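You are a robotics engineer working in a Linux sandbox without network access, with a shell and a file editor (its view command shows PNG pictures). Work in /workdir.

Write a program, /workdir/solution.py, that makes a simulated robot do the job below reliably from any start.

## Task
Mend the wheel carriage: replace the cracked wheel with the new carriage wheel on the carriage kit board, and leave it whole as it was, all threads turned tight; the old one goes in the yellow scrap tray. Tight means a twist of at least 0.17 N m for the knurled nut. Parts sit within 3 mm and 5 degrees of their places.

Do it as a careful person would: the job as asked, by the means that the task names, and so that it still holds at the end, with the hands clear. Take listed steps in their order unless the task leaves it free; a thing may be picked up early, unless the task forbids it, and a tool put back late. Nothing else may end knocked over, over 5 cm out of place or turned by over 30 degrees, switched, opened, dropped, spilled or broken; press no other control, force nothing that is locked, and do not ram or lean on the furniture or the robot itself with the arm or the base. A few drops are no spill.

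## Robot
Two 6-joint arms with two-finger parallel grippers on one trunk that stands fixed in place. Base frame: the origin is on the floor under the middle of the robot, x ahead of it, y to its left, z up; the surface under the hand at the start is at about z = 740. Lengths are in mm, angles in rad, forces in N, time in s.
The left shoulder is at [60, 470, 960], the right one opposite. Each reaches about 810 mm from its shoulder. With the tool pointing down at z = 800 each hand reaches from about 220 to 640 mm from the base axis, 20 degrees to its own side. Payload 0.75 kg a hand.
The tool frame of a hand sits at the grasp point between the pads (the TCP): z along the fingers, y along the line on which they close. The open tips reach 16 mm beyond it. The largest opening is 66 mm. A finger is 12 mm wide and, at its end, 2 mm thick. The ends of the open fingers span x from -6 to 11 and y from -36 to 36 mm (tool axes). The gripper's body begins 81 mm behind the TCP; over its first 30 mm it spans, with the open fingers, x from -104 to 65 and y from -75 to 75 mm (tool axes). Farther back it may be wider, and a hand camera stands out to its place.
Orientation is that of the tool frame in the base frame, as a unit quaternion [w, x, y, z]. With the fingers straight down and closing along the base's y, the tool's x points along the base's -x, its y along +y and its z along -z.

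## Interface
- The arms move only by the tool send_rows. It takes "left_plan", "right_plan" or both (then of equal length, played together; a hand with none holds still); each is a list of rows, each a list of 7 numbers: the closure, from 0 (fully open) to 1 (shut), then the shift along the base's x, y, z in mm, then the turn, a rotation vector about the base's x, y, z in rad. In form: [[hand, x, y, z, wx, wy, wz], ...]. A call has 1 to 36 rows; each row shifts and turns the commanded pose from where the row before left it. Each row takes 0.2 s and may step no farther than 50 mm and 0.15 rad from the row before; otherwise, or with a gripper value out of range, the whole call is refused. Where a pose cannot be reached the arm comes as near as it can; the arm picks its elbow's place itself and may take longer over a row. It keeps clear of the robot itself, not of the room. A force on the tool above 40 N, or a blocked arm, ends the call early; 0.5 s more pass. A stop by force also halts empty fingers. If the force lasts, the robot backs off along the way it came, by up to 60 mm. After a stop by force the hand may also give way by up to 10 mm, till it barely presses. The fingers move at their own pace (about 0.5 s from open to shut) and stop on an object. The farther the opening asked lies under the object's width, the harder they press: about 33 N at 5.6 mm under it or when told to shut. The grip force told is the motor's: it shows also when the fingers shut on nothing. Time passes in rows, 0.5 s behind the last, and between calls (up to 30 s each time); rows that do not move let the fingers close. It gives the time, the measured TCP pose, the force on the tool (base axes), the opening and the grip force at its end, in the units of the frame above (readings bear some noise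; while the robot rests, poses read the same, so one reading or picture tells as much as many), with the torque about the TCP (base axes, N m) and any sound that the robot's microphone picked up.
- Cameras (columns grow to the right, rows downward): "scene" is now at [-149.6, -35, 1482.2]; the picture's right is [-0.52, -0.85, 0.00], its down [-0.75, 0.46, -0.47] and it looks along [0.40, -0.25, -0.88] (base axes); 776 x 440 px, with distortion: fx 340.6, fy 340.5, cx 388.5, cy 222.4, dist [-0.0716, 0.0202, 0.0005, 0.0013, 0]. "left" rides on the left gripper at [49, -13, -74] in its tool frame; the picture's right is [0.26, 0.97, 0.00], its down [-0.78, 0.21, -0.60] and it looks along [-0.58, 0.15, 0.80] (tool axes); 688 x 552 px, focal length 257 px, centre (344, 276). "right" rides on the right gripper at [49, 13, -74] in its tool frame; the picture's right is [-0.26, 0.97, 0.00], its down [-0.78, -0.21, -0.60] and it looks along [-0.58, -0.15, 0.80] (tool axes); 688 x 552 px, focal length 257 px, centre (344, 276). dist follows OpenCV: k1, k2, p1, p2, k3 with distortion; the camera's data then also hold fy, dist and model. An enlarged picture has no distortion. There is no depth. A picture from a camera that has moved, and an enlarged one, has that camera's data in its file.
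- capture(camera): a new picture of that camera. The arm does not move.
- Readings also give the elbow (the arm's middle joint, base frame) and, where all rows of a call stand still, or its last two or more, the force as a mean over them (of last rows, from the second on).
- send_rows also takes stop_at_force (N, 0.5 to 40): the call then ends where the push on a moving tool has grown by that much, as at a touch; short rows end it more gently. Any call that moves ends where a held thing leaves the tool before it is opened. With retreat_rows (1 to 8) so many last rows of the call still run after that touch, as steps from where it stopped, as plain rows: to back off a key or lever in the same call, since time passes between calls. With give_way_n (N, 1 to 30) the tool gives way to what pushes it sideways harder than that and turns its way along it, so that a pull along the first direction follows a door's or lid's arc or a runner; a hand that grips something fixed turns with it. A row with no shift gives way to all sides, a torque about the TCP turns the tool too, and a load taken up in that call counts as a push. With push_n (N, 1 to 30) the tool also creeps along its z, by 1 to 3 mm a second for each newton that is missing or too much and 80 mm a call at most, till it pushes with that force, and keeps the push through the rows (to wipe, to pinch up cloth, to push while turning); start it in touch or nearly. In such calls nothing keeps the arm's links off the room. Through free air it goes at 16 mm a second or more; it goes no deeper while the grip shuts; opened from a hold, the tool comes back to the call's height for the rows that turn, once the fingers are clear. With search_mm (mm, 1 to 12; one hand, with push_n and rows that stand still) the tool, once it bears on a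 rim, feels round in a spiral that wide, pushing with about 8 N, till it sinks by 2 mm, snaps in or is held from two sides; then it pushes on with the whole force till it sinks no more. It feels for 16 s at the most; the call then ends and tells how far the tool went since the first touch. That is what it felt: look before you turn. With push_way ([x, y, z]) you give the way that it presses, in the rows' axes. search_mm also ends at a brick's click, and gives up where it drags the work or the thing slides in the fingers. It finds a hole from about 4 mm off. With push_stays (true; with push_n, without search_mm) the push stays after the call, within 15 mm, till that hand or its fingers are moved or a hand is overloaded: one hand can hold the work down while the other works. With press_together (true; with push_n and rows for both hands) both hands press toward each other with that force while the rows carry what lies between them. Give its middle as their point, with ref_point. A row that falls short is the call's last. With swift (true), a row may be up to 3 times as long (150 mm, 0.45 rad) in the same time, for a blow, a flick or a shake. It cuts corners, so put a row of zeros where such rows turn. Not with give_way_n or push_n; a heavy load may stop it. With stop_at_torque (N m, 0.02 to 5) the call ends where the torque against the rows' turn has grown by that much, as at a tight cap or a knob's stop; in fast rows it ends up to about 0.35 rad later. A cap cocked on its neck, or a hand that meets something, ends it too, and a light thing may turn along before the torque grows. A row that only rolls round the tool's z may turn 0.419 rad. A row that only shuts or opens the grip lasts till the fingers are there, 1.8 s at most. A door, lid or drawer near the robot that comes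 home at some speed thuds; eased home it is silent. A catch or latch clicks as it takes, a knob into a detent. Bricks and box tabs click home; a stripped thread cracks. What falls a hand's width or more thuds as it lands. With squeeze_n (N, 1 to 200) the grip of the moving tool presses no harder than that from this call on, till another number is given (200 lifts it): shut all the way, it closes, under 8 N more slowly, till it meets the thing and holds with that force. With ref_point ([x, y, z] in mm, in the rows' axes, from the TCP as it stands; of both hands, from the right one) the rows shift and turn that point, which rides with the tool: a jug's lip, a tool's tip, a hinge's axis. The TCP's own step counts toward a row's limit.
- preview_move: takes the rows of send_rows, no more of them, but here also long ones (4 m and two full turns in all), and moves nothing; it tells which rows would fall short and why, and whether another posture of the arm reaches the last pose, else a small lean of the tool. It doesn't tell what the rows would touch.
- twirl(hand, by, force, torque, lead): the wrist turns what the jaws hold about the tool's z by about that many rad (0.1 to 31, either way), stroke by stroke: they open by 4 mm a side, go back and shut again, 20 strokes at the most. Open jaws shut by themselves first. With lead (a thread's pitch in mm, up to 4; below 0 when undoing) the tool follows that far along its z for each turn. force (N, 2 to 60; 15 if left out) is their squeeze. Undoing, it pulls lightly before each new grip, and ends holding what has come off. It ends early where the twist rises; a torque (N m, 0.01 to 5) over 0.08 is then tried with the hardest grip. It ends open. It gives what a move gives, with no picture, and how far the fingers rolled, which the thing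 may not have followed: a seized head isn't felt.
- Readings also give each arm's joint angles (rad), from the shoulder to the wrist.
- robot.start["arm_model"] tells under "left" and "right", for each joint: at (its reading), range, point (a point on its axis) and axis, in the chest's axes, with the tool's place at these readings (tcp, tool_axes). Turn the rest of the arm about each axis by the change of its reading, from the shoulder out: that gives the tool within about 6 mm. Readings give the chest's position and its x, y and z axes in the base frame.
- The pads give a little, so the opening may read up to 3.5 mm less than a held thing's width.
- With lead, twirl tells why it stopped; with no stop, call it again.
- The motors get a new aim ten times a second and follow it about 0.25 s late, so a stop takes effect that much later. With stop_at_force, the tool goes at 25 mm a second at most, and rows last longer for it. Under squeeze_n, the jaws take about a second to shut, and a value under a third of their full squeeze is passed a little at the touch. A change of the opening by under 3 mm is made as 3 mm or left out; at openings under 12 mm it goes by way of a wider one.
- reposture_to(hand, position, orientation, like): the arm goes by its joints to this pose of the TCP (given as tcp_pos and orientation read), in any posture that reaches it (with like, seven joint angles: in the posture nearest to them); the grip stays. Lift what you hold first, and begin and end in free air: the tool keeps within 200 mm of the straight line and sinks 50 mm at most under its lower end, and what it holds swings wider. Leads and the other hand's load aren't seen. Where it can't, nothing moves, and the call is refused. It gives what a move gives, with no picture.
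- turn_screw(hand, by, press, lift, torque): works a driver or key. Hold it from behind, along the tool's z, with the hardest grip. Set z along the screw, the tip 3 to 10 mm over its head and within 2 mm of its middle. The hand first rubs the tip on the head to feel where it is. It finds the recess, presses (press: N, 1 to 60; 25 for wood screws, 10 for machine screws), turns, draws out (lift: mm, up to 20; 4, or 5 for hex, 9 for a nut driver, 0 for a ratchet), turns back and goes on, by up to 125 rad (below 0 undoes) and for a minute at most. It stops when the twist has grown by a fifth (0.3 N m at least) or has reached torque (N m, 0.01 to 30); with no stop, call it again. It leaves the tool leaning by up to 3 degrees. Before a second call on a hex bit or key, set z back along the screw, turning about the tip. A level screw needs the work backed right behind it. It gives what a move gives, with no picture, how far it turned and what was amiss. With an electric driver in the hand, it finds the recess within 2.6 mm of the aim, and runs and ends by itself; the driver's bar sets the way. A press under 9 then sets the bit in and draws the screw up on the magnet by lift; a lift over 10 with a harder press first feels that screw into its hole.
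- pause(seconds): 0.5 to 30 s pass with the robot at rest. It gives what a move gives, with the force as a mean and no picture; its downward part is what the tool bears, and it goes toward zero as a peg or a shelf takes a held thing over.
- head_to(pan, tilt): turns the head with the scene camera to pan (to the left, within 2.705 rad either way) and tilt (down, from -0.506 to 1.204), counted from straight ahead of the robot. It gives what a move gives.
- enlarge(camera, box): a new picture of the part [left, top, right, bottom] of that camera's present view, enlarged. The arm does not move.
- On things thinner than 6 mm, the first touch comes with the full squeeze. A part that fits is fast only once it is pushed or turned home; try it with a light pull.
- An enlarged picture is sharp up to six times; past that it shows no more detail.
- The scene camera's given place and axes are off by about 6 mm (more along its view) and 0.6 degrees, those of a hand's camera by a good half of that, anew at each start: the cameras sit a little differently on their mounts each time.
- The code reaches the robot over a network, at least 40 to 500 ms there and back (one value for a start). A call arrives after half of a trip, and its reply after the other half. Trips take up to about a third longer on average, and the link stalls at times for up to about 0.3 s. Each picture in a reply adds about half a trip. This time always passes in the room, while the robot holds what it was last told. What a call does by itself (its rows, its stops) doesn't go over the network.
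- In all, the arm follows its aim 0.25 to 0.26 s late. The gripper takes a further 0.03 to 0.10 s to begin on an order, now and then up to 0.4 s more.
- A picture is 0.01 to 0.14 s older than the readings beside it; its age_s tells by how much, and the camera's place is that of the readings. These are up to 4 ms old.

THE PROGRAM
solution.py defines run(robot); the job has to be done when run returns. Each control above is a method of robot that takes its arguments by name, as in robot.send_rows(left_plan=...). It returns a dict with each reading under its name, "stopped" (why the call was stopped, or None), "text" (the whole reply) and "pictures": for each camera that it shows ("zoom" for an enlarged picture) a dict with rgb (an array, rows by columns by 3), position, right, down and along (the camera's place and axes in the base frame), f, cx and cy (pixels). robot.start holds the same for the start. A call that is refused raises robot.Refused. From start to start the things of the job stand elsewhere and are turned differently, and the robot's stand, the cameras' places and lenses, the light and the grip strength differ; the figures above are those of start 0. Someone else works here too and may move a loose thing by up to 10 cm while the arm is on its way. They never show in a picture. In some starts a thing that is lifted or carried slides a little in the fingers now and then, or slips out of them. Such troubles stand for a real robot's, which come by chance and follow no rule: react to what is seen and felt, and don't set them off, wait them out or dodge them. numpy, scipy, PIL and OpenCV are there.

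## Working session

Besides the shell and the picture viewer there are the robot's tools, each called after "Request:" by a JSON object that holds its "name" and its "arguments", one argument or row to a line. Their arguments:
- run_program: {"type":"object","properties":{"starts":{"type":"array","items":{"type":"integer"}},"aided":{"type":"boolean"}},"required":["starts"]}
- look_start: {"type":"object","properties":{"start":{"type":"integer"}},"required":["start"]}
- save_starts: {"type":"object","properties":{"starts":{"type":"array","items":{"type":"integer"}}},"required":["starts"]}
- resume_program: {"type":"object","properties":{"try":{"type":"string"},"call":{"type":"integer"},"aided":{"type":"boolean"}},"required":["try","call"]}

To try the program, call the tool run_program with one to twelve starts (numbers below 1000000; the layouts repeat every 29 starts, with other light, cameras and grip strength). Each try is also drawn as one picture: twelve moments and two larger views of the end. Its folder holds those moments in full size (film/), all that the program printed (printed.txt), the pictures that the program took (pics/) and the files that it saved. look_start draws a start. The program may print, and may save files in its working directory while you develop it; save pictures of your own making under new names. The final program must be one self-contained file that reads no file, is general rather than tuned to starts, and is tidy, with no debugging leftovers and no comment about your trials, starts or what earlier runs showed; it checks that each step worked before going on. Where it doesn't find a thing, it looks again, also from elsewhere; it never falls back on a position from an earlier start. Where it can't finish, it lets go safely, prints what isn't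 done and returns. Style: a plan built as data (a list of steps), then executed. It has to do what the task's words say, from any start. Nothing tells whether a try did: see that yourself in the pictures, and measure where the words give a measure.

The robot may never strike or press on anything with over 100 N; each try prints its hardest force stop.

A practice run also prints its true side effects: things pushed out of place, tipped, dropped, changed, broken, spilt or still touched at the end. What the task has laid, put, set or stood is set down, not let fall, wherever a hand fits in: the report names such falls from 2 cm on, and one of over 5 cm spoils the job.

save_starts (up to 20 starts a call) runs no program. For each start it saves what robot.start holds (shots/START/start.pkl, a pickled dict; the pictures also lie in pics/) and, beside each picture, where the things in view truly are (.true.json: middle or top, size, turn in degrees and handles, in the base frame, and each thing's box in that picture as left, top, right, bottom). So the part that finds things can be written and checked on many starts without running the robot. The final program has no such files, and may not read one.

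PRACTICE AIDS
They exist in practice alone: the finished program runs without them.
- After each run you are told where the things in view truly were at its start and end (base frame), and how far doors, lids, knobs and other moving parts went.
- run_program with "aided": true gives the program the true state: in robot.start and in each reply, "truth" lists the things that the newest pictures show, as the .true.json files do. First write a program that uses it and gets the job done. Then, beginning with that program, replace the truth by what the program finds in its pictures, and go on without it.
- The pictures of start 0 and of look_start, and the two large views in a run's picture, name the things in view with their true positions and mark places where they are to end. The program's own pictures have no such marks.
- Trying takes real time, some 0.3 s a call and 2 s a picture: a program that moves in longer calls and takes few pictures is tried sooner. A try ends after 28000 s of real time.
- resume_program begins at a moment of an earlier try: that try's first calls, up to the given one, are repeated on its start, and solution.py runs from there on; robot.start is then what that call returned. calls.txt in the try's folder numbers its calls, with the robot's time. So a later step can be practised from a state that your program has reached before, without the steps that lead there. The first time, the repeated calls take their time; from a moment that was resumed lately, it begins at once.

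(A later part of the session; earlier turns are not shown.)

Request:
{"name": "run_program", "arguments": {
  "starts": [147,148,149,150,151,152,153,154],
  "aided": true
}}

```text
start 147: the program ran to its end; ended at 1483 s after 704 calls; force stops 0; side effects: none; picture: runs/058_start147/film.png
truly, at the start (base frame, mm): carriage plate middle [373.0, 8.0, 776.0], turned -110.0 degrees; carriage wheel middle [366.0, -149.0, 766.0], turned -88.0 degrees; carriage cover middle [373.0, 8.0, 789.0], turned -110.0 degrees; knurled nut middle [389.0, 54.0, 792.0], turned -110.0 degrees; knurled nut middle [356.0, -37.0, 792.0], turned -110.0 degrees; cracked wheel middle [355.0, 15.0, 772.0], turned -110.0 degrees; yellow scrap tray top [352.0, -234.0, 756.0], turned -62.0 degrees; scrap tray middle [352.0, -234.0, 765.0], turned -62.0 degrees; carriage kit board middle [402.0, -8.0, 752.0], turned -88.0 degrees
truly, at the end (base frame, mm): carriage plate middle [342.0, -52.0, 776.0], turned -107.0 degrees; carriage wheel middle [365.0, -38.0, 772.0], turned -108.0 degrees; carriage wheel middle [353.0, -76.0, 772.0], turned -107.0 degrees; carriage wheel middle [324.0, -46.0, 772.0], turned -107.0 degrees; carriage cover middle [342.0, -52.0, 789.0], turned -107.0 degrees; knurled nut middle [361.0, -23.0, 797.0], turned 21.0 degrees; knurled nut middle [308.0, -153.0, 759.0], turned -159.0 degrees; cracked wheel middle [352.0, -236.0, 761.0], turned -125.0 degrees; yellow scrap tray top [352.0, -234.0, 756.0], turned -62.0 degrees; scrap tray middle [352.0, -234.0, 765.0], turned -62.0 degrees
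Trying to put the cracked wheel in the scrap tray: what the fingers held has slipped
Trying to put the first nut back: what the fingers held has slipped
Trying to put the first nut back: the fingers did not close on the upended first nut
Trying to put the first nut back: the fingers did not close on the upended first nut
Trying to put the first nut back: the fingers did not close on the upended first nut
Trying to put the first nut back: the fingers did not close on the upended first nut
Trying to put the first nut back: the first nut is not where it was

start 148: the program ran to its end; ended at 1477 s after 764 calls; force stops 0; side effects: none; picture: runs/058_start148/film.png
truly, at the start (base frame, mm): carriage plate middle [426.0, 53.0, 776.0], turned -79.0 degrees; carriage wheel middle [374.0, -171.0, 766.0], turned -90.0 degrees; carriage cover middle [426.0, 53.0, 789.0], turned -79.0 degrees; knurled nut middle [417.0, 100.0, 792.0], turned -79.0 degrees; knurled nut middle [436.0, 6.0, 792.0], turned -79.0 degrees; cracked wheel middle [408.0, 49.0, 772.0], turned -79.0 degrees; yellow scrap tray top [283.0, -137.0, 756.0], turned -80.0 degrees; scrap tray middle [283.0, -137.0, 765.0], turned -80.0 degrees; carriage kit board middle [414.0, -31.0, 752.0], turned -90.0 degrees; leaflet middle [676.0, -143.0, 873.0], turned -90.0 degrees
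truly, at the end (base frame, mm): carriage plate middle [430.0, 55.0, 776.0], turned -79.0 degrees; carriage wheel middle [411.0, 51.0, 773.0], turned -37.0 degrees; carriage cover middle [430.0, 54.0, 789.0], turned -79.0 degrees; knurled nut middle [421.0, 102.0, 792.0], turned -27.0 degrees; knurled nut middle [439.0, 8.0, 792.0], turned 24.0 degrees; cracked wheel middle [282.0, -132.0, 761.0], turned -99.0 degrees; yellow scrap tray top [284.0, -138.0, 756.0], turned -80.0 degrees; scrap tray middle [284.0, -138.0, 765.0], turned -80.0 degrees
Trying to take off the first nut: what the fingers held has slipped
Trying to take off the cover: what the fingers held has slipped
Trying to put the first nut back: the first nut lay upside down
Trying to put the first nut back: what the fingers held has slipped

start 149: the program ran to its end; ended at 1347 s after 711 calls; force stops 0; side effects: none; picture: runs/058_start149/film.png
truly, at the start (base frame, mm): carriage plate middle [391.0, 8.0, 776.0], turned -97.0 degrees; carriage wheel middle [423.0, -231.0, 766.0], turned -87.0 degrees; carriage cover middle [391.0, 8.0, 789.0], turned -97.0 degrees; knurled nut middle [397.0, 56.0, 792.0], turned -97.0 degrees; knurled nut middle [385.0, -40.0, 792.0], turned -97.0 degrees; cracked wheel middle [372.0, 10.0, 772.0], turned -97.0 degrees; yellow scrap tray top [342.0, -153.0, 756.0], turned -90.0 degrees; scrap tray middle [342.0, -153.0, 765.0], turned -90.0 degrees; carriage kit board middle [454.0, -89.0, 752.0], turned -87.0 degrees
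truly, at the end (base frame, mm): carriage plate middle [390.0, 10.0, 776.0], turned -97.0 degrees; carriage wheel middle [371.0, 12.0, 772.0], turned 54.0 degrees; carriage cover middle [390.0, 10.0, 789.0], turned -98.0 degrees; knurled nut middle [396.0, 58.0, 792.0], turned -109.0 degrees; knurled nut middle [383.0, -38.0, 792.0], turned 57.0 degrees; cracked wheel middle [337.0, -157.0, 761.0], turned -63.0 degrees; yellow scrap tray top [342.0, -153.0, 756.0], turned -90.0 degrees; scrap tray middle [342.0, -153.0, 765.0], turned -90.0 degrees; carriage kit board middle [454.0, -89.0, 752.0], turned -87.0 degrees
Trying to take off the first nut: what the fingers held has slipped
Trying to take off the second nut: what the fingers held has slipped
Trying to put the cracked wheel in the scrap tray: what the fingers held has slipped
Trying to fit the new wheel: the new wheel is not where it should be

start 150: the program ran to its end; ended at 1320 s after 809 calls; force stops 0; side effects: none; picture: runs/058_start150/film.png
truly, at the start (base frame, mm): carriage plate middle [465.0, 54.0, 776.0], turned -105.0 degrees; carriage wheel middle [413.0, -187.0, 766.0], turned -90.0 degrees; carriage cover middle [465.0, 54.0, 789.0], turned -105.0 degrees; knurled nut middle [477.0, 101.0, 792.0], turned -105.0 degrees; knurled nut middle [452.0, 8.0, 792.0], turned -105.0 degrees; cracked wheel middle [446.0, 59.0, 772.0], turned -105.0 degrees; yellow scrap tray top [538.0, -92.0, 756.0], turned 48.0 degrees; carriage kit board middle [454.0, -48.0, 752.0], turned -90.0 degrees; scrap tray middle [538.0, -92.0, 765.0], turned 48.0 degrees
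truly, at the end (base frame, mm): carriage plate middle [463.0, 54.0, 776.0], turned -105.0 degrees; carriage wheel middle [445.0, 59.0, 772.0], turned -143.0 degrees; carriage cover middle [463.0, 54.0, 789.0], turned -105.0 degrees; knurled nut middle [476.0, 100.0, 792.0], turned -118.0 degrees; knurled nut middle [451.0, 8.0, 792.0], turned -95.0 degrees; cracked wheel middle [536.0, -94.0, 761.0], turned -112.0 degrees; yellow scrap tray top [539.0, -92.0, 756.0], turned 48.0 degrees
Trying to take off the first nut: what the fingers held has slipped
Trying to take off the cover: what the fingers held has slipped
Trying to put the cracked wheel in the scrap tray: what the fingers held has slipped
Trying to tighten the second nut: the second nut does not bear 0.17 N m

start 151: the program ran to its end; ended at 1205 s after 565 calls; force stops 0; side effects: none; picture: runs/058_start151/film.png
truly, at the start (base frame, mm): carriage plate middle [463.0, 82.0, 776.0], turned -116.0 degrees; carriage wheel middle [369.0, -190.0, 766.0], turned -90.0 degrees; carriage cover middle [463.0, 82.0, 789.0], turned -116.0 degrees; knurled nut middle [484.0, 125.0, 792.0], turned -116.0 degrees; knurled nut middle [442.0, 39.0, 792.0], turned -116.0 degrees; cracked wheel middle [446.0, 90.0, 772.0], turned -116.0 degrees; yellow scrap tray top [454.0, -213.0, 756.0], turned -98.0 degrees; carriage kit board middle [409.0, -50.0, 752.0], turned -90.0 degrees; scrap tray middle [454.0, -213.0, 765.0], turned -98.0 degrees; leaflet middle [676.0, -144.0, 873.0], turned -89.0 degrees
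truly, at the end (base frame, mm): carriage plate middle [446.0, 102.0, 776.0], turned -116.0 degrees; carriage wheel middle [471.0, 113.0, 772.0], turned -115.0 degrees; carriage wheel middle [453.0, 77.0, 772.0], turned -116.0 degrees; carriage wheel middle [369.0, -190.0, 766.0], turned -90.0 degrees; carriage cover middle [370.0, 202.0, 762.0], turned -161.0 degrees; knurled nut middle [472.0, 215.0, 759.0], turned -149.0 degrees; knurled nut middle [376.0, 134.0, 759.0], turned -149.0 degrees; cracked wheel middle [405.0, 78.0, 766.0], turned -120.0 degrees; yellow scrap tray top [454.0, -213.0, 756.0], turned -98.0 degrees; scrap tray middle [454.0, -213.0, 765.0], turned -98.0 degrees
Trying to bring the carriage within reach: what the fingers held has slipped
Trying to take off the cover: what the fingers held has slipped
Trying to put the cracked wheel in the scrap tray: what the fingers held has slipped
Trying to put the cracked wheel in the scrap tray: the cracked wheel is not where it was
Trying to put the cracked wheel in the scrap tray: the upended cracked wheel is not where it should be
Trying to put the cracked wheel in the scrap tray: the fingers did not close on the upended cracked wheel
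Trying to put the cracked wheel in the scrap tray: the fingers did not close on the upended cracked wheel
Trying to put the cracked wheel in the scrap tray: the fingers did not close on the upended cracked wheel

start 152: the program ran to its end; ended at 1208 s after 645 calls; force stops 0; side effects: none; picture: runs/058_start152/film.png
truly, at the start (base frame, mm): carriage plate middle [465.0, -54.0, 776.0], turned -59.0 degrees; carriage wheel middle [366.0, -160.0, 766.0], turned -93.0 degrees; carriage cover middle [465.0, -54.0, 789.0], turned -59.0 degrees; knurled nut middle [439.0, -13.0, 792.0], turned -59.0 degrees; knurled nut middle [490.0, -95.0, 792.0], turned -59.0 degrees; cracked wheel middle [448.0, -64.0, 772.0], turned -59.0 degrees; yellow scrap tray top [304.0, -29.0, 756.0], turned -30.0 degrees; scrap tray middle [304.0, -29.0, 765.0], turned -30.0 degrees; carriage kit board middle [412.0, -22.0, 752.0], turned -93.0 degrees; leaflet middle [709.0, -150.0, 873.0], turned -94.0 degrees
truly, at the end (base frame, mm): carriage plate middle [465.0, -54.0, 776.0], turned -58.0 degrees; carriage wheel middle [449.0, -64.0, 772.0], turned -166.0 degrees; carriage cover middle [466.0, -54.0, 789.0], turned -59.0 degrees; knurled nut middle [440.0, -13.0, 792.0], turned 28.0 degrees; knurled nut middle [490.0, -95.0, 792.0], turned 40.0 degrees; cracked wheel middle [302.0, -35.0, 761.0], turned -26.0 degrees; yellow scrap tray top [304.0, -29.0, 756.0], turned -30.0 degrees; scrap tray middle [304.0, -29.0, 765.0], turned -30.0 degrees
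Trying to put the cracked wheel in the scrap tray: what the fingers held has slipped
Trying to put the cover back: what the fingers held has slipped

start 153: the program ran to its end; ended at 1209 s after 670 calls; force stops 0; side effects: none; picture: runs/058_start153/film.png
truly, at the start (base frame, mm): carriage plate middle [373.0, -61.0, 776.0], turned -46.0 degrees; carriage wheel middle [372.0, -34.0, 772.0], turned -46.0 degrees; carriage wheel middle [400.0, -63.0, 772.0], turned -46.0 degrees; carriage wheel middle [374.0, -160.0, 766.0], turned -86.0 degrees; carriage cover middle [373.0, -61.0, 789.0], turned -46.0 degrees; knurled nut middle [339.0, -27.0, 792.0], turned -46.0 degrees; knurled nut middle [406.0, -96.0, 792.0], turned -46.0 degrees; cracked wheel middle [359.0, -74.0, 772.0], turned -46.0 degrees; yellow scrap tray top [353.0, -248.0, 756.0], turned -14.0 degrees; carriage kit board middle [405.0, -17.0, 752.0], turned -86.0 degrees; scrap tray middle [353.0, -248.0, 765.0], turned -14.0 degrees; leaflet middle [723.0, -77.0, 873.0], turned -95.0 degrees
truly, at the end (base frame, mm): carriage plate middle [372.0, -61.0, 776.0], turned -46.0 degrees; carriage wheel middle [371.0, -35.0, 772.0], turned -46.0 degrees; carriage wheel middle [399.0, -63.0, 772.0], turned -46.0 degrees; carriage wheel middle [359.0, -75.0, 772.0], turned -140.0 degrees; carriage cover middle [373.0, -61.0, 789.0], turned -46.0 degrees; knurled nut middle [339.0, -27.0, 792.0], turned 8.0 degrees; knurled nut middle [406.0, -96.0, 792.0], turned 40.0 degrees; cracked wheel middle [351.0, -250.0, 761.0], turned -57.0 degrees; yellow scrap tray top [354.0, -248.0, 756.0], turned -14.0 degrees; scrap tray middle [354.0, -248.0, 765.0], turned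 -14.0 degrees
Trying to take off the first nut: what the fingers held has slipped
Trying to take off the second nut: what the fingers held has slipped
Trying to put the cover back: the carriage is not where it was

start 154: the program ran to its end; ended at 1267 s after 742 calls; force stops 0; side effects: none; picture: runs/058_start154/film.png
truly, at the start (base frame, mm): carriage plate middle [442.0, 41.0, 776.0], turned -97.0 degrees; carriage wheel middle [347.0, -220.0, 766.0], turned -91.0 degrees; carriage cover middle [442.0, 41.0, 789.0], turned -97.0 degrees; knurled nut middle [448.0, 88.0, 792.0], turned -97.0 degrees; knurled nut middle [437.0, -7.0, 792.0], turned -97.0 degrees; cracked wheel middle [424.0, 43.0, 772.0], turned -97.0 degrees; yellow scrap tray top [428.0, -216.0, 756.0], turned -122.0 degrees; carriage kit board middle [390.0, -81.0, 752.0], turned -91.0 degrees; scrap tray middle [428.0, -216.0, 765.0], turned -122.0 degrees
truly, at the end (base frame, mm): carriage plate middle [444.0, 38.0, 776.0], turned -97.0 degrees; carriage wheel middle [426.0, 40.0, 772.0], turned 14.0 degrees; carriage cover middle [445.0, 38.0, 789.0], turned -97.0 degrees; knurled nut middle [450.0, 86.0, 792.0], turned 55.0 degrees; knurled nut middle [439.0, -9.0, 792.0], turned 21.0 degrees; cracked wheel middle [426.0, -217.0, 761.0], turned -111.0 degrees; yellow scrap tray top [429.0, -216.0, 756.0], turned -122.0 degrees; scrap tray middle [429.0, -216.0, 765.0], turned -122.0 degrees; carriage kit board middle [391.0, -81.0, 752.0], turned -91.0 degrees
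Trying to bring the carriage within reach: what the fingers held has slipped
Trying to take off the second nut: what the fingers held has slipped
Trying to take off the cover: what the fingers held has slipped
Trying to put the cover back: what the fingers held has slipped
Trying to tighten the second nut: what the fingers held has slipped
```

```bash
cd /workdir && ls && cat sm.sh sh.sh t61.py && ./sm.sh 058
```

```text
an1.py
an2.py
an3.py
an4.py
an5.py
an6.py
an7.py
an8.py
bundle.py
cal1.py
cal2.pkl
cal2.py
cal3.pkl
cal3.py
cal4.py
cases.pkl
closed.pkl
crack.pkl
dev.py
dev2.py
devlib.py
e1.py
e10.py
e2.py
e3.py
e30.py
e31.py
e4.py
e40.py
e5.py
e50.py
e51.py
e52.py
e53.py
e54.py
e55.py
e56.py
e57.py
e58.py
e6.py
e7.py
e8.py
e9.py
ed.py
fin.py
final_a.py
final_b.py
final_c.py
final_d.py
hs.py
jl.py
kin.py
lg.py
lib.py
mk.py
mont.py
mv.py
nutv.pkl
open.pkl
ov.py
ov2.py
p1.py
p2.py
p3.py
p_a.py
p_b.py
pics
runs
sh.sh
shots
sl.py
sm.sh
sol_027.py
solution.py
src
src_021
src_027
src_028
src_029
src_038
src_039
src_a
src_b
src_c
src_d
start0
t1.py
t10.py
t11.py
t12.py
t13.py
t14.py
t15.py
t16.py
t17.py
t18.py
t19.py
t2.py
t20.py
t21.py
t22.py
t23.py
t24.py
t25.py
t26.py
t27.py
t28.py
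t29.py
t3.py
t30.py
t31.py
t32.py
t4.py
t40.py
t41.py
t42.py
t43.py
t44.py
t45.py
t46.py
t47.py
t48.py
t49.py
t5.py
t50.py
t51.py
t52.py
t53.py
t54.py
t54b.py
t55.py
t56.py
t57.py
t58.py
t59.py
t6.py
t60.py
t61.py
t7.py
t8.py
t9.py
tab.py
tt.py
v
vis.py
#!/bin/bash
# sm.sh RUNNO : troubles and stops of each start
for d in runs/$1_start*; do echo "== $d $(tail -1 $d/dev.txt | cut -c1-40)"; grep -E "TROUBLE|EXC|FAILED|TXT" $d/dev.txt | grep -v "torque grew" | sed 's/the commanded pose is now the measured one//; s/  */ /g' | cut -c1-${2:-150} | head -${3:-8}; done
#!/bin/bash
# sh.sh run from to [width] : shortened dev.txt between call numbers
d=$(ls -d runs/$1* | awk '{print length, $0}' | sort -n | head -1 | cut -d' ' -f2)
awk -v a=${2:-0} -v b=${3:-99999} '$1+0>=a && $1+0<=b && $2 ~ /^t/' $d/dev.txt | grep -E "${5:-.}" | sed 's/first nut/n1/g; s/second nut/n2/g; s/carriage/C/g; s/cracked wheel/ow/g; s/new wheel/nw/g; s/urled nut/N/g; s/age plate/P/g; s/  */ /g; s/\[ /[/g; s/ \]/]/g; s/ t[0-9]* / /' | cut -c1-${4:-200}
import glob,re
for d in sorted(glob.glob('runs/057_*')):
    L=open(d+'/dev.txt').read().split('\n'); out=[]; seq=None; last=None
    for l in L:
        m=re.search(r'plate\[[^]]*\] y(\S+) t\d+ urled nut\[[^]]*\] y(\S+) t\d+ urled nut\[[^]]*\] y(\S+)',l)
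        if m:
            p,a,b=map(float,m.groups()); last=(a-p,b-p)
            if seq is not None: seq.append(last)
        if '=== ' in l:
            if seq: out.append((seq,marks))
            seq=[last] if 'tighten' in l else None; marks=''
        if 'wrenched' in l and seq is not None: marks+='S' if l.endswith('True') else 'p' if 'stop_at' in l else 'w'
    s=''
    for seq,marks in out:
        dl=[[((y[k]-x[k]+180)%360-180) for x,y in zip(seq,seq[1:])] for k in (0,1)]; k=max((0,1),key=lambda k:sum(map(abs,dl[k])))
        s+='  %-10s %-28s'%(marks,' '.join('%d'%v for v in dl[k]))
    print(d[5:].ljust(14),s)
== runs/058_start147 704 t1482 GAVE UP
235 t438 TROUBLE what the fingers held has slipped
390 t723 TROUBLE what the fingers held has slipped
547 t1133 TROUBLE the fingers did not close on the upended first nut
567 t1167 TROUBLE the fingers did not close on the upended first nut
592 t1213 TROUBLE the fingers did not close on the upended first nut
615 t1254 TROUBLE the fingers did not close on the upended first nut
702 t1478 TROUBLE the first nut is not where it was
== runs/058_start148 764 t1477 === end
103 t209 TROUBLE what the fingers held has slipped
205 t411 TROUBLE what the fingers held has slipped
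458 t906 TROUBLE the first nut lay upside down
483 t946 TXT send_rows stopped in row 1 (left hand): the held thing left the tool; 
483 t946 TROUBLE what the fingers held has slipped
== runs/058_start149 711 t1347 === end
100 t197 TROUBLE what the fingers held has slipped
184 t371 TROUBLE what the fingers held has slipped
237 t465 TROUBLE what the fingers held has slipped
330 t642 see FAILED new wheel 0.00/0 [0. 0. 0.] [0. 0. 0.]
330 t642 TROUBLE the new wheel is not where it should be
== runs/058_start150 809 t1320 === end
98 t169 TROUBLE what the fingers held has slipped
254 t445 TROUBLE what the fingers held has slipped
288 t504 TROUBLE what the fingers held has slipped
731 t1200 TROUBLE the second nut does not bear 0.17 N m
== runs/058_start151 565 t1205 GAVE UP
24 t40 TXT send_rows stopped in row 5 (left hand): the held thing left the tool; 
24 t40 TROUBLE what the fingers held has slipped
210 t382 TROUBLE what the fingers held has slipped
245 t442 TROUBLE what the fingers held has slipped
363 t734 TROUBLE the cracked wheel is not where it was
455 t964 see FAILED upended cracked wheel 0.32/32 [ 0.6 -2.74 -1.98] [ 0. -0.2 12.9]
455 t964 TROUBLE the upended cracked wheel is not where it should be
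484 t1023 TROUBLE the fingers did not close on the upended cracked wheel
== runs/058_start152 645 t1208 === end
231 t449 TROUBLE what the fingers held has slipped
314 t595 TROUBLE what the fingers held has slipped
== runs/058_start153 670 t1209 === end
78 t150 TROUBLE what the fingers held has slipped
206 t395 TROUBLE what the fingers held has slipped
345 t640 TROUBLE the carriage is not where it was
== runs/058_start154 742 t1267 === end
28 t44 TXT send_rows stopped in row 5 (left hand): the held thing left the tool; 
28 t44 TROUBLE what the fingers held has slipped
182 t335 TROUBLE what the fingers held has slipped
210 t378 TROUBLE what the fingers held has slipped
388 t672 TROUBLE what the fingers held has slipped
659 t1144 TROUBLE what the fingers held has slipped
```

```bash
cd /workdir && cat src/f_hands.py
```

```text
# ---------------------------------------------------------------- looking, taking and putting

HAND_BOX, SCENE_BOX = [124, 30, 564, 383], [218, 125, 558, 318]
HEAD_POSES = [(-0.08, 0.93), (-0.25, 0.98), (0.1, 0.98)]
FIRST_SOUGHT = ["carriage", "tray", "new wheel"]
CLEARANCE = 11.0
LOOSE = (20, 20, 10, 0.08, 0.08, 0.3)
LYING = (8, 8, 3, 0.015, 0.015, 0.2)
ASLANT = (8, 8, 6, 0.25, 0.25, 0.2)
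HELD = (4, 4, 4, 0.03, 0.03, 0.1)
ON_POST = (0.6, 0.6, 2, 0.005, 0.005, 0.1)


def merit(sighting):
    return sighting.score * sighting.edges


class Hands:
    """The robot at the bench: one arm works at a time, the other is parked."""

    def __init__(self, robot):
        self.robot, self.bench = robot, Bench()
        self.arms = [Arm(robot, side) for side in ("left", "right")]
        self.arm, self.held, self.grasp, self.askew = None, None, None, False
        self.first_image, self.viewing_roll = None, 0.0

    def place(self, name):
        return self.arm.tool @ self.grasp if name == self.held else self.bench.place(name)

    def height(self, name):
        """How high a part's foot is on the carriage."""
        return self.bench.on_carriage(self.place(name))[2]

    def nearest(self, frame):
        return min(self.arms, key=lambda arm: arm.span(frame[:3, 3]))

    def park(self, arm):
        if arm.tool[2, 3] < BOARD + 115:
            arm.glide(raised(arm.tool, BOARD + 125 - arm.tool[2, 3]))
        arm.reposture(pointing_down([250, np.sign(arm.shoulder[1]) * 400, 1000], np.pi))

    def use(self, arm):
        if self.arm not in (None, arm):
            self.park(self.arm)
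        self.arm = arm
        if not arm.calibrated:
            self.calibrate()

    def overview(self, pan, tilt):
        self.robot.head_to(pan=pan, tilt=tilt)
        picture = self.robot.enlarge(camera="scene", box=SCENE_BOX)["pictures"]["zoom"]
        axes = turn(turn_of(np.array([picture["right"], picture["down"], picture["along"]]).T))
        return View(picture, pose(picture["position"], axes))

    def survey(self):
        """Park the arms and see from the head where the loose things are."""
        for arm in self.arms:
            self.park(arm)
        bench, first = self.bench, "peg" not in self.bench.places
        for pan, tilt in HEAD_POSES:
            view = self.overview(pan, tilt)
            if self.first_image is None:
                self.first_image = view.image
            if first:
                bench.board, bench.board_half = view.wooden_rectangle(np.array([420, -40, BOARD]))
            loose = FIRST_SOUGHT if first else [name for name in bench.places if name != "peg"]
            missing = [name for name in loose if not self.spot(view, name)]
            if not missing:
                break
        if set(missing) - set(bench.places):
            raise Trouble(f"the {missing[0]} is not in sight")
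        if first:
            bench.places["peg"] = bench.places["new wheel"]

    def spot(self, view, name):
        """Find a thing in the head's picture; a known pose is kept unless it clearly shows the thing elsewhere."""
        bench, kind, known = self.bench, self.bench.kind(name), self.bench.places.get(name)
        height = known[2, 3] if known is not None else BOARD + PEG_SEAT * (name == "new wheel")
        found = view.search(kind, np.r_[bench.board[:2, 3], height], 380, lambda spots: bench.apart(name, spots))
        away = lambda place: 0 if known is None else norm((place - known)[:2, 3])
        self.robot.say('spot', name, [('%.2f' % s, p[:2, 3].round().tolist()) for s, p in found])
        places = [place for score, place in found if score > max(0.75 * found[0][0], kind.least - 0.05)]
        if places and known is None:
            bench.places[name] = places[0]
        elif places and found[0][0] > 0.75 and min(map(away, places)) > 22:
            bench.places[name] = aligned(min(places, key=away), bench.headings.get(name, known))
        return bool(places)

    def look(self):
        arm = self.arm
        picture = self.robot.enlarge(camera=arm.side, box=HAND_BOX)["pictures"]["zoom"]
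        if arm.mount is None:
            view = View(picture, MOUNTS[arm.side])
            fits = [view.fit(pose(shift), finger_shapes(arm.gap, 1), (5, 5, 5, 0.002, 0.002, 0.002), 6)
                    for shift in [(0, 0, 0), (0, 4, 0), (0, -4, 0), (-3, 0, 5), (3, 0, -5)]]
            arm.mount = inverse(max(fits, key=lambda fit: fit.score).frame) @ MOUNTS[arm.side]
        view = View(picture, arm.tool @ arm.mount)
        view.hide(arm.tool, finger_shapes(arm.gap))
        self.notes = []
        if self.held:
            fit = self.fit(view, self.held, self.place(self.held), HELD)
            if fit.score > 0.35:
                self.grasp = inverse(arm.tool) @ fit.frame
            self.askew = fit.score <= 0.35
            view.hide(self.place(self.held), PARTS[self.held].kind.shapes if self.held != "carriage" else [])
        return view

    def fit(self, view, name, guess, spread, blank=None):
        shapes = self.bench.kind(name, blank).shapes
        fit = view.fit(guess, shapes, spread, 4)
        if fit.score < 0.65:
            fit = max(fit, view.fit(guess, shapes, 2 * np.array(spread), 10),
                      *(view.fit(guess, shapes, spread, 3, aside) for aside in ring(2.5, 0, count=4)), key=merit)
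        self.notes.extend([name, '%.2f/%d' % (fit.score, fit.edges), (fit.frame - guess)[:3, 3], np.degrees(turn_of(fit.frame[:3, :3] @ guess[:3, :3].T)).round(1)])
        return fit

    def measure(self, view, name, guess, spread, blank=None):
        fit = self.fit(view, name, guess, spread, blank)
        if fit.score < 0.35:
            self.robot.say('see FAILED', *self.notes)
            raise Trouble(f"the {name} is not where it should be")
        return fit.frame

    def overhead(self, place, roll=0.0):
        """A pose for looking at a place from above; without roll the camera is on the shoulder's side."""
        arm = self.arm
        spot = arm.shoulder + (place - arm.shoulder) * np.clip(arm.span(place) + 15, 250, 565) / arm.span(place)
        return pointing_down([*spot[:2], BOARD + 125], arm.yaw_for(place, roll))

    def pick_out(self, view, name, spread, least=0.5):
        """The best sighting of a thing within a hand's width of where it was."""
        bench, kind, place = self.bench, self.bench.kind(name), self.bench.places[name]
        guesses = [rested(place)]
        score, guess = view.search(kind, place[:3, 3], 105, lambda spots: bench.apart(name, spots))[0]
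        if score > kind.least:
            guesses += [raised(guess, z) for z in (-spread[2] / 2, spread[2] / 2)]
            drop, eye = bench.ground(name, guess[:3, 3]) - guess[2, 3], guess[:3, 3] - view.frame[:3, 3]
            guesses += [pose(eye * drop / eye[2]) @ guess] * int(abs(drop) > 3)
        guesses = [guess @ spun(yaw) for guess in guesses for yaw in np.arange(4 if oblong(name) else 1) * np.pi / 2]
        if name in bench.headings:
            guesses = [guess for guess in guesses if guess[:3, 0] @ bench.headings[name][:3, 0] > 0.5]
        fits = [view.fit(guess, kind.shapes, spread, 6) for guess in guesses]
        if max(fits, key=merit).score < 0.65:
            fits += [self.fit(view, name, guess, spread) for guess in guesses]
        best = max(fits, key=merit)
        if oblong(name) and name not in bench.headings:
            best = max(best, view.fit(best.frame @ spun(np.pi), kind.shapes, spread, 4), key=merit)
        self.robot.say('pick', name, '%.2f' % score, np.array([f.score for f in fits]), best.edges, best.frame[:3, 3], 'moved', (best.frame - place)[:3, 3], 'yaw %.1f' % np.degrees(yaw_of(best.frame)))
        if best.score < least or best.edges < 24:
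            raise Trouble(f"the {name} is not where it was")
        return best.frame

    def refresh(self, view):
        """Follow those loose parts that a picture clearly shows elsewhere than they were."""
        bench = self.bench
        for name in [name for name in bench.seats if name in bench.places]:
            with suppress(Trouble):
                frame = rested(self.pick_out(view, name, LYING, least=0.75))
                if norm((frame - bench.places[name])[:2, 3]) > 12:
                    self.robot.say('REFRESHED', name, frame[:3, 3], bench.places[name][:3, 3])
                    bench.places[name] = frame

    def calibrate(self):
        """Correct the arm's readings by two sightings of a thing that stands level on the board."""
        arm, bench, tools, frames = self.arm, self.bench, [], []
        name = min(("carriage", "tray"), key=lambda name: max(arm.span(self.place(name)[:3, 3]), 650))
        for side in (-40, 40):
            place = self.place(name)[:3, 3]
            self.travel(self.overhead(place + np.cross([0, 0, side / arm.span(place)], place - arm.shoulder)))
            frames.append(self.pick_out(self.look(), name, LOOSE))
            tools.append(arm.tool[:3, 3])
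            bench.places[name] = level([*frames[-1][:2, 3], BOARD], yaw_of(frames[-1]))
        tilt = turn(np.cross(np.mean(frames, axis=0)[:3, 2], [0, 0, 1]))
        offsets = [tilt @ (frame[:3, 3] - tool) for frame, tool in zip(frames, tools)]
        moved, seen = complex(*(tools[1] - tools[0])[:2]), complex(*(offsets[0] - offsets[1])[:2])
        spin = np.angle(moved / seen) if abs(moved - seen) < 15 else 0.0
        place = tools[1] + turn([0, 0, spin]) @ offsets[1]
        arm.skew = turn([0, 0, spin]) @ tilt @ arm.skew
        arm.shift[2] += BOARD - place[2]
        arm.calibrated = True
        bench.places[name] = level([*place[:2], BOARD], yaw_of(frames[1]) + spin)
        self.robot.say('calibrate', arm.side, name, np.degrees(turn_of(arm.skew)), arm.shift, abs(moved), abs(seen), place, np.degrees(yaw_of(frames[1]) + spin), self.robot.tr('plate'))

    def find(self, name, stand=None):
        """Look for a thing from overhead or from the pose that stand gives, and follow it if it was moved."""
        whole = "carriage" if name in self.bench.fitted else name
        for _ in range(3):
            before = self.bench.places[whole]
            self.travel(stand() if stand else self.overhead(self.place(name)[:3, 3], self.viewing_roll))
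            view = self.look()
            self.bench.places[whole] = rested(self.pick_out(view, whole, LYING))
            if norm((self.bench.places[whole] - before)[:2, 3]) < 25:
                break
        self.refresh(view)
        return view

    def see(self, name=None):
        """Measure from nearby how the held thing sits in the fingers, and where another is."""
        view, bench = self.look(), self.bench
        if name in bench.fitted:
            blank = None if name in ("cover", "cracked wheel") else name
            carriage = self.measure(view, "carriage", flat(bench.places["carriage"]), LYING, blank)
            bench.places["carriage"] = carriage
            if blank:
                guess = carriage @ pose((*bench.seats[name][:2], bench.fitted[name][2, 3]))
                bench.fitted[name] = inverse(carriage) @ self.measure(view, name, guess, ON_POST)
            self.notes += ['local', bench.fitted[name][:3, 3]]
        elif name:
            bench.places[name] = self.measure(view, name, rested(bench.places[name]), LYING)
            if self.held: self.notes += ['local', bench.on_carriage(self.place(self.held))]
        self.robot.say('see', *self.notes)

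    def travel(self, goal):
        """Go over what stands on the way, to goal or as far above it as that takes."""
        arm, below = self.arm, TIP + (PARTS[self.held].tips if self.held else 0)
        if self.held and oblong(self.held):
            swept = np.linspace(*(at(tool @ self.grasp, footprint(self.held)) for tool in (arm.tool, goal)), 20)
        else:
            swept = np.linspace(arm.tool[:3, 3], goal[:3, 3], 20)[:, None] + ring(15, 0, count=8)
        height = BOARD + self.bench.tallest(swept, self.held) + 8 + below
        if arm.tool[2, 3] < height - 3:
            arm.glide(raised(arm.tool, height - arm.tool[2, 3]))
        if arm.adrift:
            arm.glide(raised(arm.tool, 20))
            arm.reposture(arm.tool)
        arm.glide(raised(goal, max(0, height - goal[2, 3])))

    def grip_pose(self, name, roll=0.0, above=0.0):
        """The tool's pose for gripping a thing; a round one is gripped with the last joint at roll."""
        arm, place = self.arm, self.place(name)
        yaw = arm.yaw_for(place[:3, 3], roll)
        yaw += wrap(2 * (yaw_of(place) - yaw)) / 2 * oblong(name)
        tips, up = at(place, [0, 0, PARTS[name].tips]), rested(place)[:3, 2]
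        return pose(tips + above * up, turn(np.cross([0, 0, 1], up))) @ pose(-tips) @ arm.stance(tips, yaw)

    def roomy_roll(self, name):
        """The angle of the last joint that leaves the open fingers room round a loose, round thing."""
        if oblong(name) or name in self.bench.fitted or self.arm.span(self.place(name)[:3, 3]) > FULL_REACH:
            return 0.0
        fingers = np.vstack([np.linspace(*np.split(body.points, 2), 12).reshape(-1, 3)
                             for body in finger_shapes(self.arm.opening)])
        room = lambda roll: self.bench.room(at(self.grip_pose(name, roll), fingers), name)
        return max(np.linspace(-1.5, 1.5, 13), key=lambda roll: min(room(roll), 10) - abs(roll))

    def close_in(self, name, roll=None):
        """Bring the open fingers round a thing."""
        arm = self.arm
        arm.opening = PARTS[name].width + CLEARANCE
        self.find(name)
        roll = self.roomy_roll(name) if roll is None else roll
        self.robot.say('roll', roll)
        above = lambda: self.grip_pose(name, roll, 22)
        self.travel(above())
        arm.reach(above(), 2.0)
        self.see(name)
        if norm((above() - arm.tool)[:2, 3]) > 2:
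            arm.reach(above(), 1.5)
        arm.reach(self.grip_pose(name, roll), 1.2, pace=8)
        self.centre_on(name, roll)

    def centre_on(self, name, roll):
        self.see(name)
        goal = self.grip_pose(name, roll)
        miss = (goal - self.arm.tool)[:3, 3]
        if tilt_of(self.arm.tool @ inverse(goal)) > 0.018:
            self.robot.say('straighten')
            self.arm.reach(goal, 1.2, pace=8)
        elif norm(miss) > 1.2:
            self.arm.nudge(miss)

    def pinch(self, name):
        arm, width = self.arm, PARTS[name].width
        self.grasp = inverse(arm.tool) @ self.place(name)
        self.grasp[1, 3] = 0
        arm.grip(0)
        self.robot.say('pinch', name, self.arm.gap, self.grasp[:3, 3])
        if not -4 < arm.gap - width < 2:
            arm.grip(max(width, arm.gap) + CLEARANCE)
            raise Trouble(f"the fingers did not close on the {name}")
        self.held, arm.held_gap = name, arm.gap
        self.bench.forget(name)

    def release(self):
        name = self.held
        self.bench.note(name, flat(self.place(name)))
        self.held = None
        self.arm.grip(PARTS[name].width + CLEARANCE)

    def lift(self):
        """Lift the held thing off its post or off the board."""
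        height = self.place(self.held)[2, 3] - BOARD
        self.arm.nudge(np.array([0, 0, max(PARTS[self.held].post + 6 - height if height > 6 else 0, 10)]), free=False)
        self.see()

    def take(self, name):
        self.close_in(name)
        if name == "new wheel" and self.bench.gap("peg", self.place(name)[:3, 3]) < 20:
            self.bench.places["peg"] = self.place(name)
        self.pinch(name)
        self.lift()

    def hand_for(self, place, roll=0.0):
        """The tool's pose that brings the held thing to place."""
        arm = self.arm
        if oblong(self.held):
            return place @ inverse(self.grasp)
        axes = arm.stance(place[:3, 3], arm.yaw_for(place[:3, 3], roll))[:3, :3]
        if tilt_of(self.grasp) > 0.08 and arm.span(place[:3, 3]) < FULL_REACH:
            axes = turn(np.cross(axes @ self.grasp[:3, 2], [0, 0, 1])) @ axes
        return pose(place[:3, 3] - axes @ self.grasp[:3, 3], axes)

    def lower(self, height):
        """Go down till the held thing's foot bears on something at this height."""
        for _ in range(5):
            above = self.place(self.held)[2, 3] - height
            if above > 0.5:
                self.arm.nudge(np.array([0, 0, -min(above + 1.5, 10)]), free=False)
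            if above - (self.place(self.held)[2, 3] - height) < 1:
                break

    def put(self, place):
        """Set the held thing down."""
        arm, name = self.arm, self.held
        self.travel(raised(self.hand_for(place), 8))
        self.see()
        arm.reach(raised(self.hand_for(place), 7), 2.5)
        self.lower(place[2, 3])
        self.robot.say('put', name, (self.place(name) - place)[:3, 3], arm.force)
        self.release()
        self.bench.places[name][2, 3] = place[2, 3]
        arm.nudge(np.array([0, 0, 20.0]))

    def set_down(self, near, arms, reach, turns=(0,)):
        """Put the held thing on a free spot near a pose, after a look at what lies round it."""
        def choose():
            return self.bench.free_spot(self.held, near, arms, reach, turns=turns)[1]

        self.travel(raised(self.hand_for(choose()), 8 if self.held == "carriage" else 40))
        self.refresh(self.look())
        self.put(choose())

    def start_on(self, roll, offset):
        """Bring the held part over its post, give or take offset, and feel it onto the tip; tell whether it went on."""
        arm, bench, name = self.arm, self.bench, self.held
        post, hiding = PARTS[name].post, oblong(name)

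        def target(z, aside=0.0):
            return bench.places["carriage"] @ pose(np.r_[bench.seats[name][:2], z] + offset + [0, aside, 0])

        sightings = []
        for aside in (-35, 35) if hiding else (0,):
            self.find("carriage", lambda: self.hand_for(target(STUD_TOP + 8, aside), roll))
            sightings.append(bench.places["carriage"])
        if norm((sightings[0] - sightings[-1])[:3, 3]) < 5:
            bench.places["carriage"] = flat(np.mean(sightings, axis=0))
        self.travel(self.hand_for(target(post + 5), roll))
        arm.reach(self.hand_for(target(post + 5), roll), 1.5)
        for _ in range(10):
            self.see(None if hiding else "carriage")
            if self.askew:
                raise Trouble(f"the {name} sits askew in the fingers")
            miss, above = (target(post + 3) - self.place(name))[:3, 3], self.height(name) - post
            spin = wrap(yaw_of(target(0)) - yaw_of(self.place(name))) * hiding
            self.robot.say('miss', miss, '%.2f' % np.degrees(spin), 'above %.1f' % above, 'tilt %.1f' % np.degrees(tilt_of(self.place(name))))
            if above < -2.5:
                return True
            if above > 0 and norm(miss[:2]) + 48 * abs(spin) > 1.0:
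                arm.nudge(miss, spin, free=False)
                continue
            if above > 1:
                arm.nudge(np.r_[miss[:2], -above], spin, free=False)
            arm.press(5)
        return False

    def slip_on(self, height, roll=0.0):
        """Lower the held part over its post till it rests at this height on the carriage."""
        name = self.held
        for offset in (np.zeros(3), *ring(1.8, 0, count=5)[::-1]):
            if self.start_on(roll, offset):
                self.lower(self.bench.places["carriage"][2, 3] + height)
                self.arm.press(4)
                self.arm.press(0)
                self.see(None if oblong(name) else "carriage")
                self.robot.say('lowered', self.height(name), self.arm.force)
                if abs(self.height(name) - height) < 4.5:
                    return
            self.lift()
            if tilt_of(self.grasp) > 0.15:
                break
        raise Trouble(f"the {name} does not go on")
```

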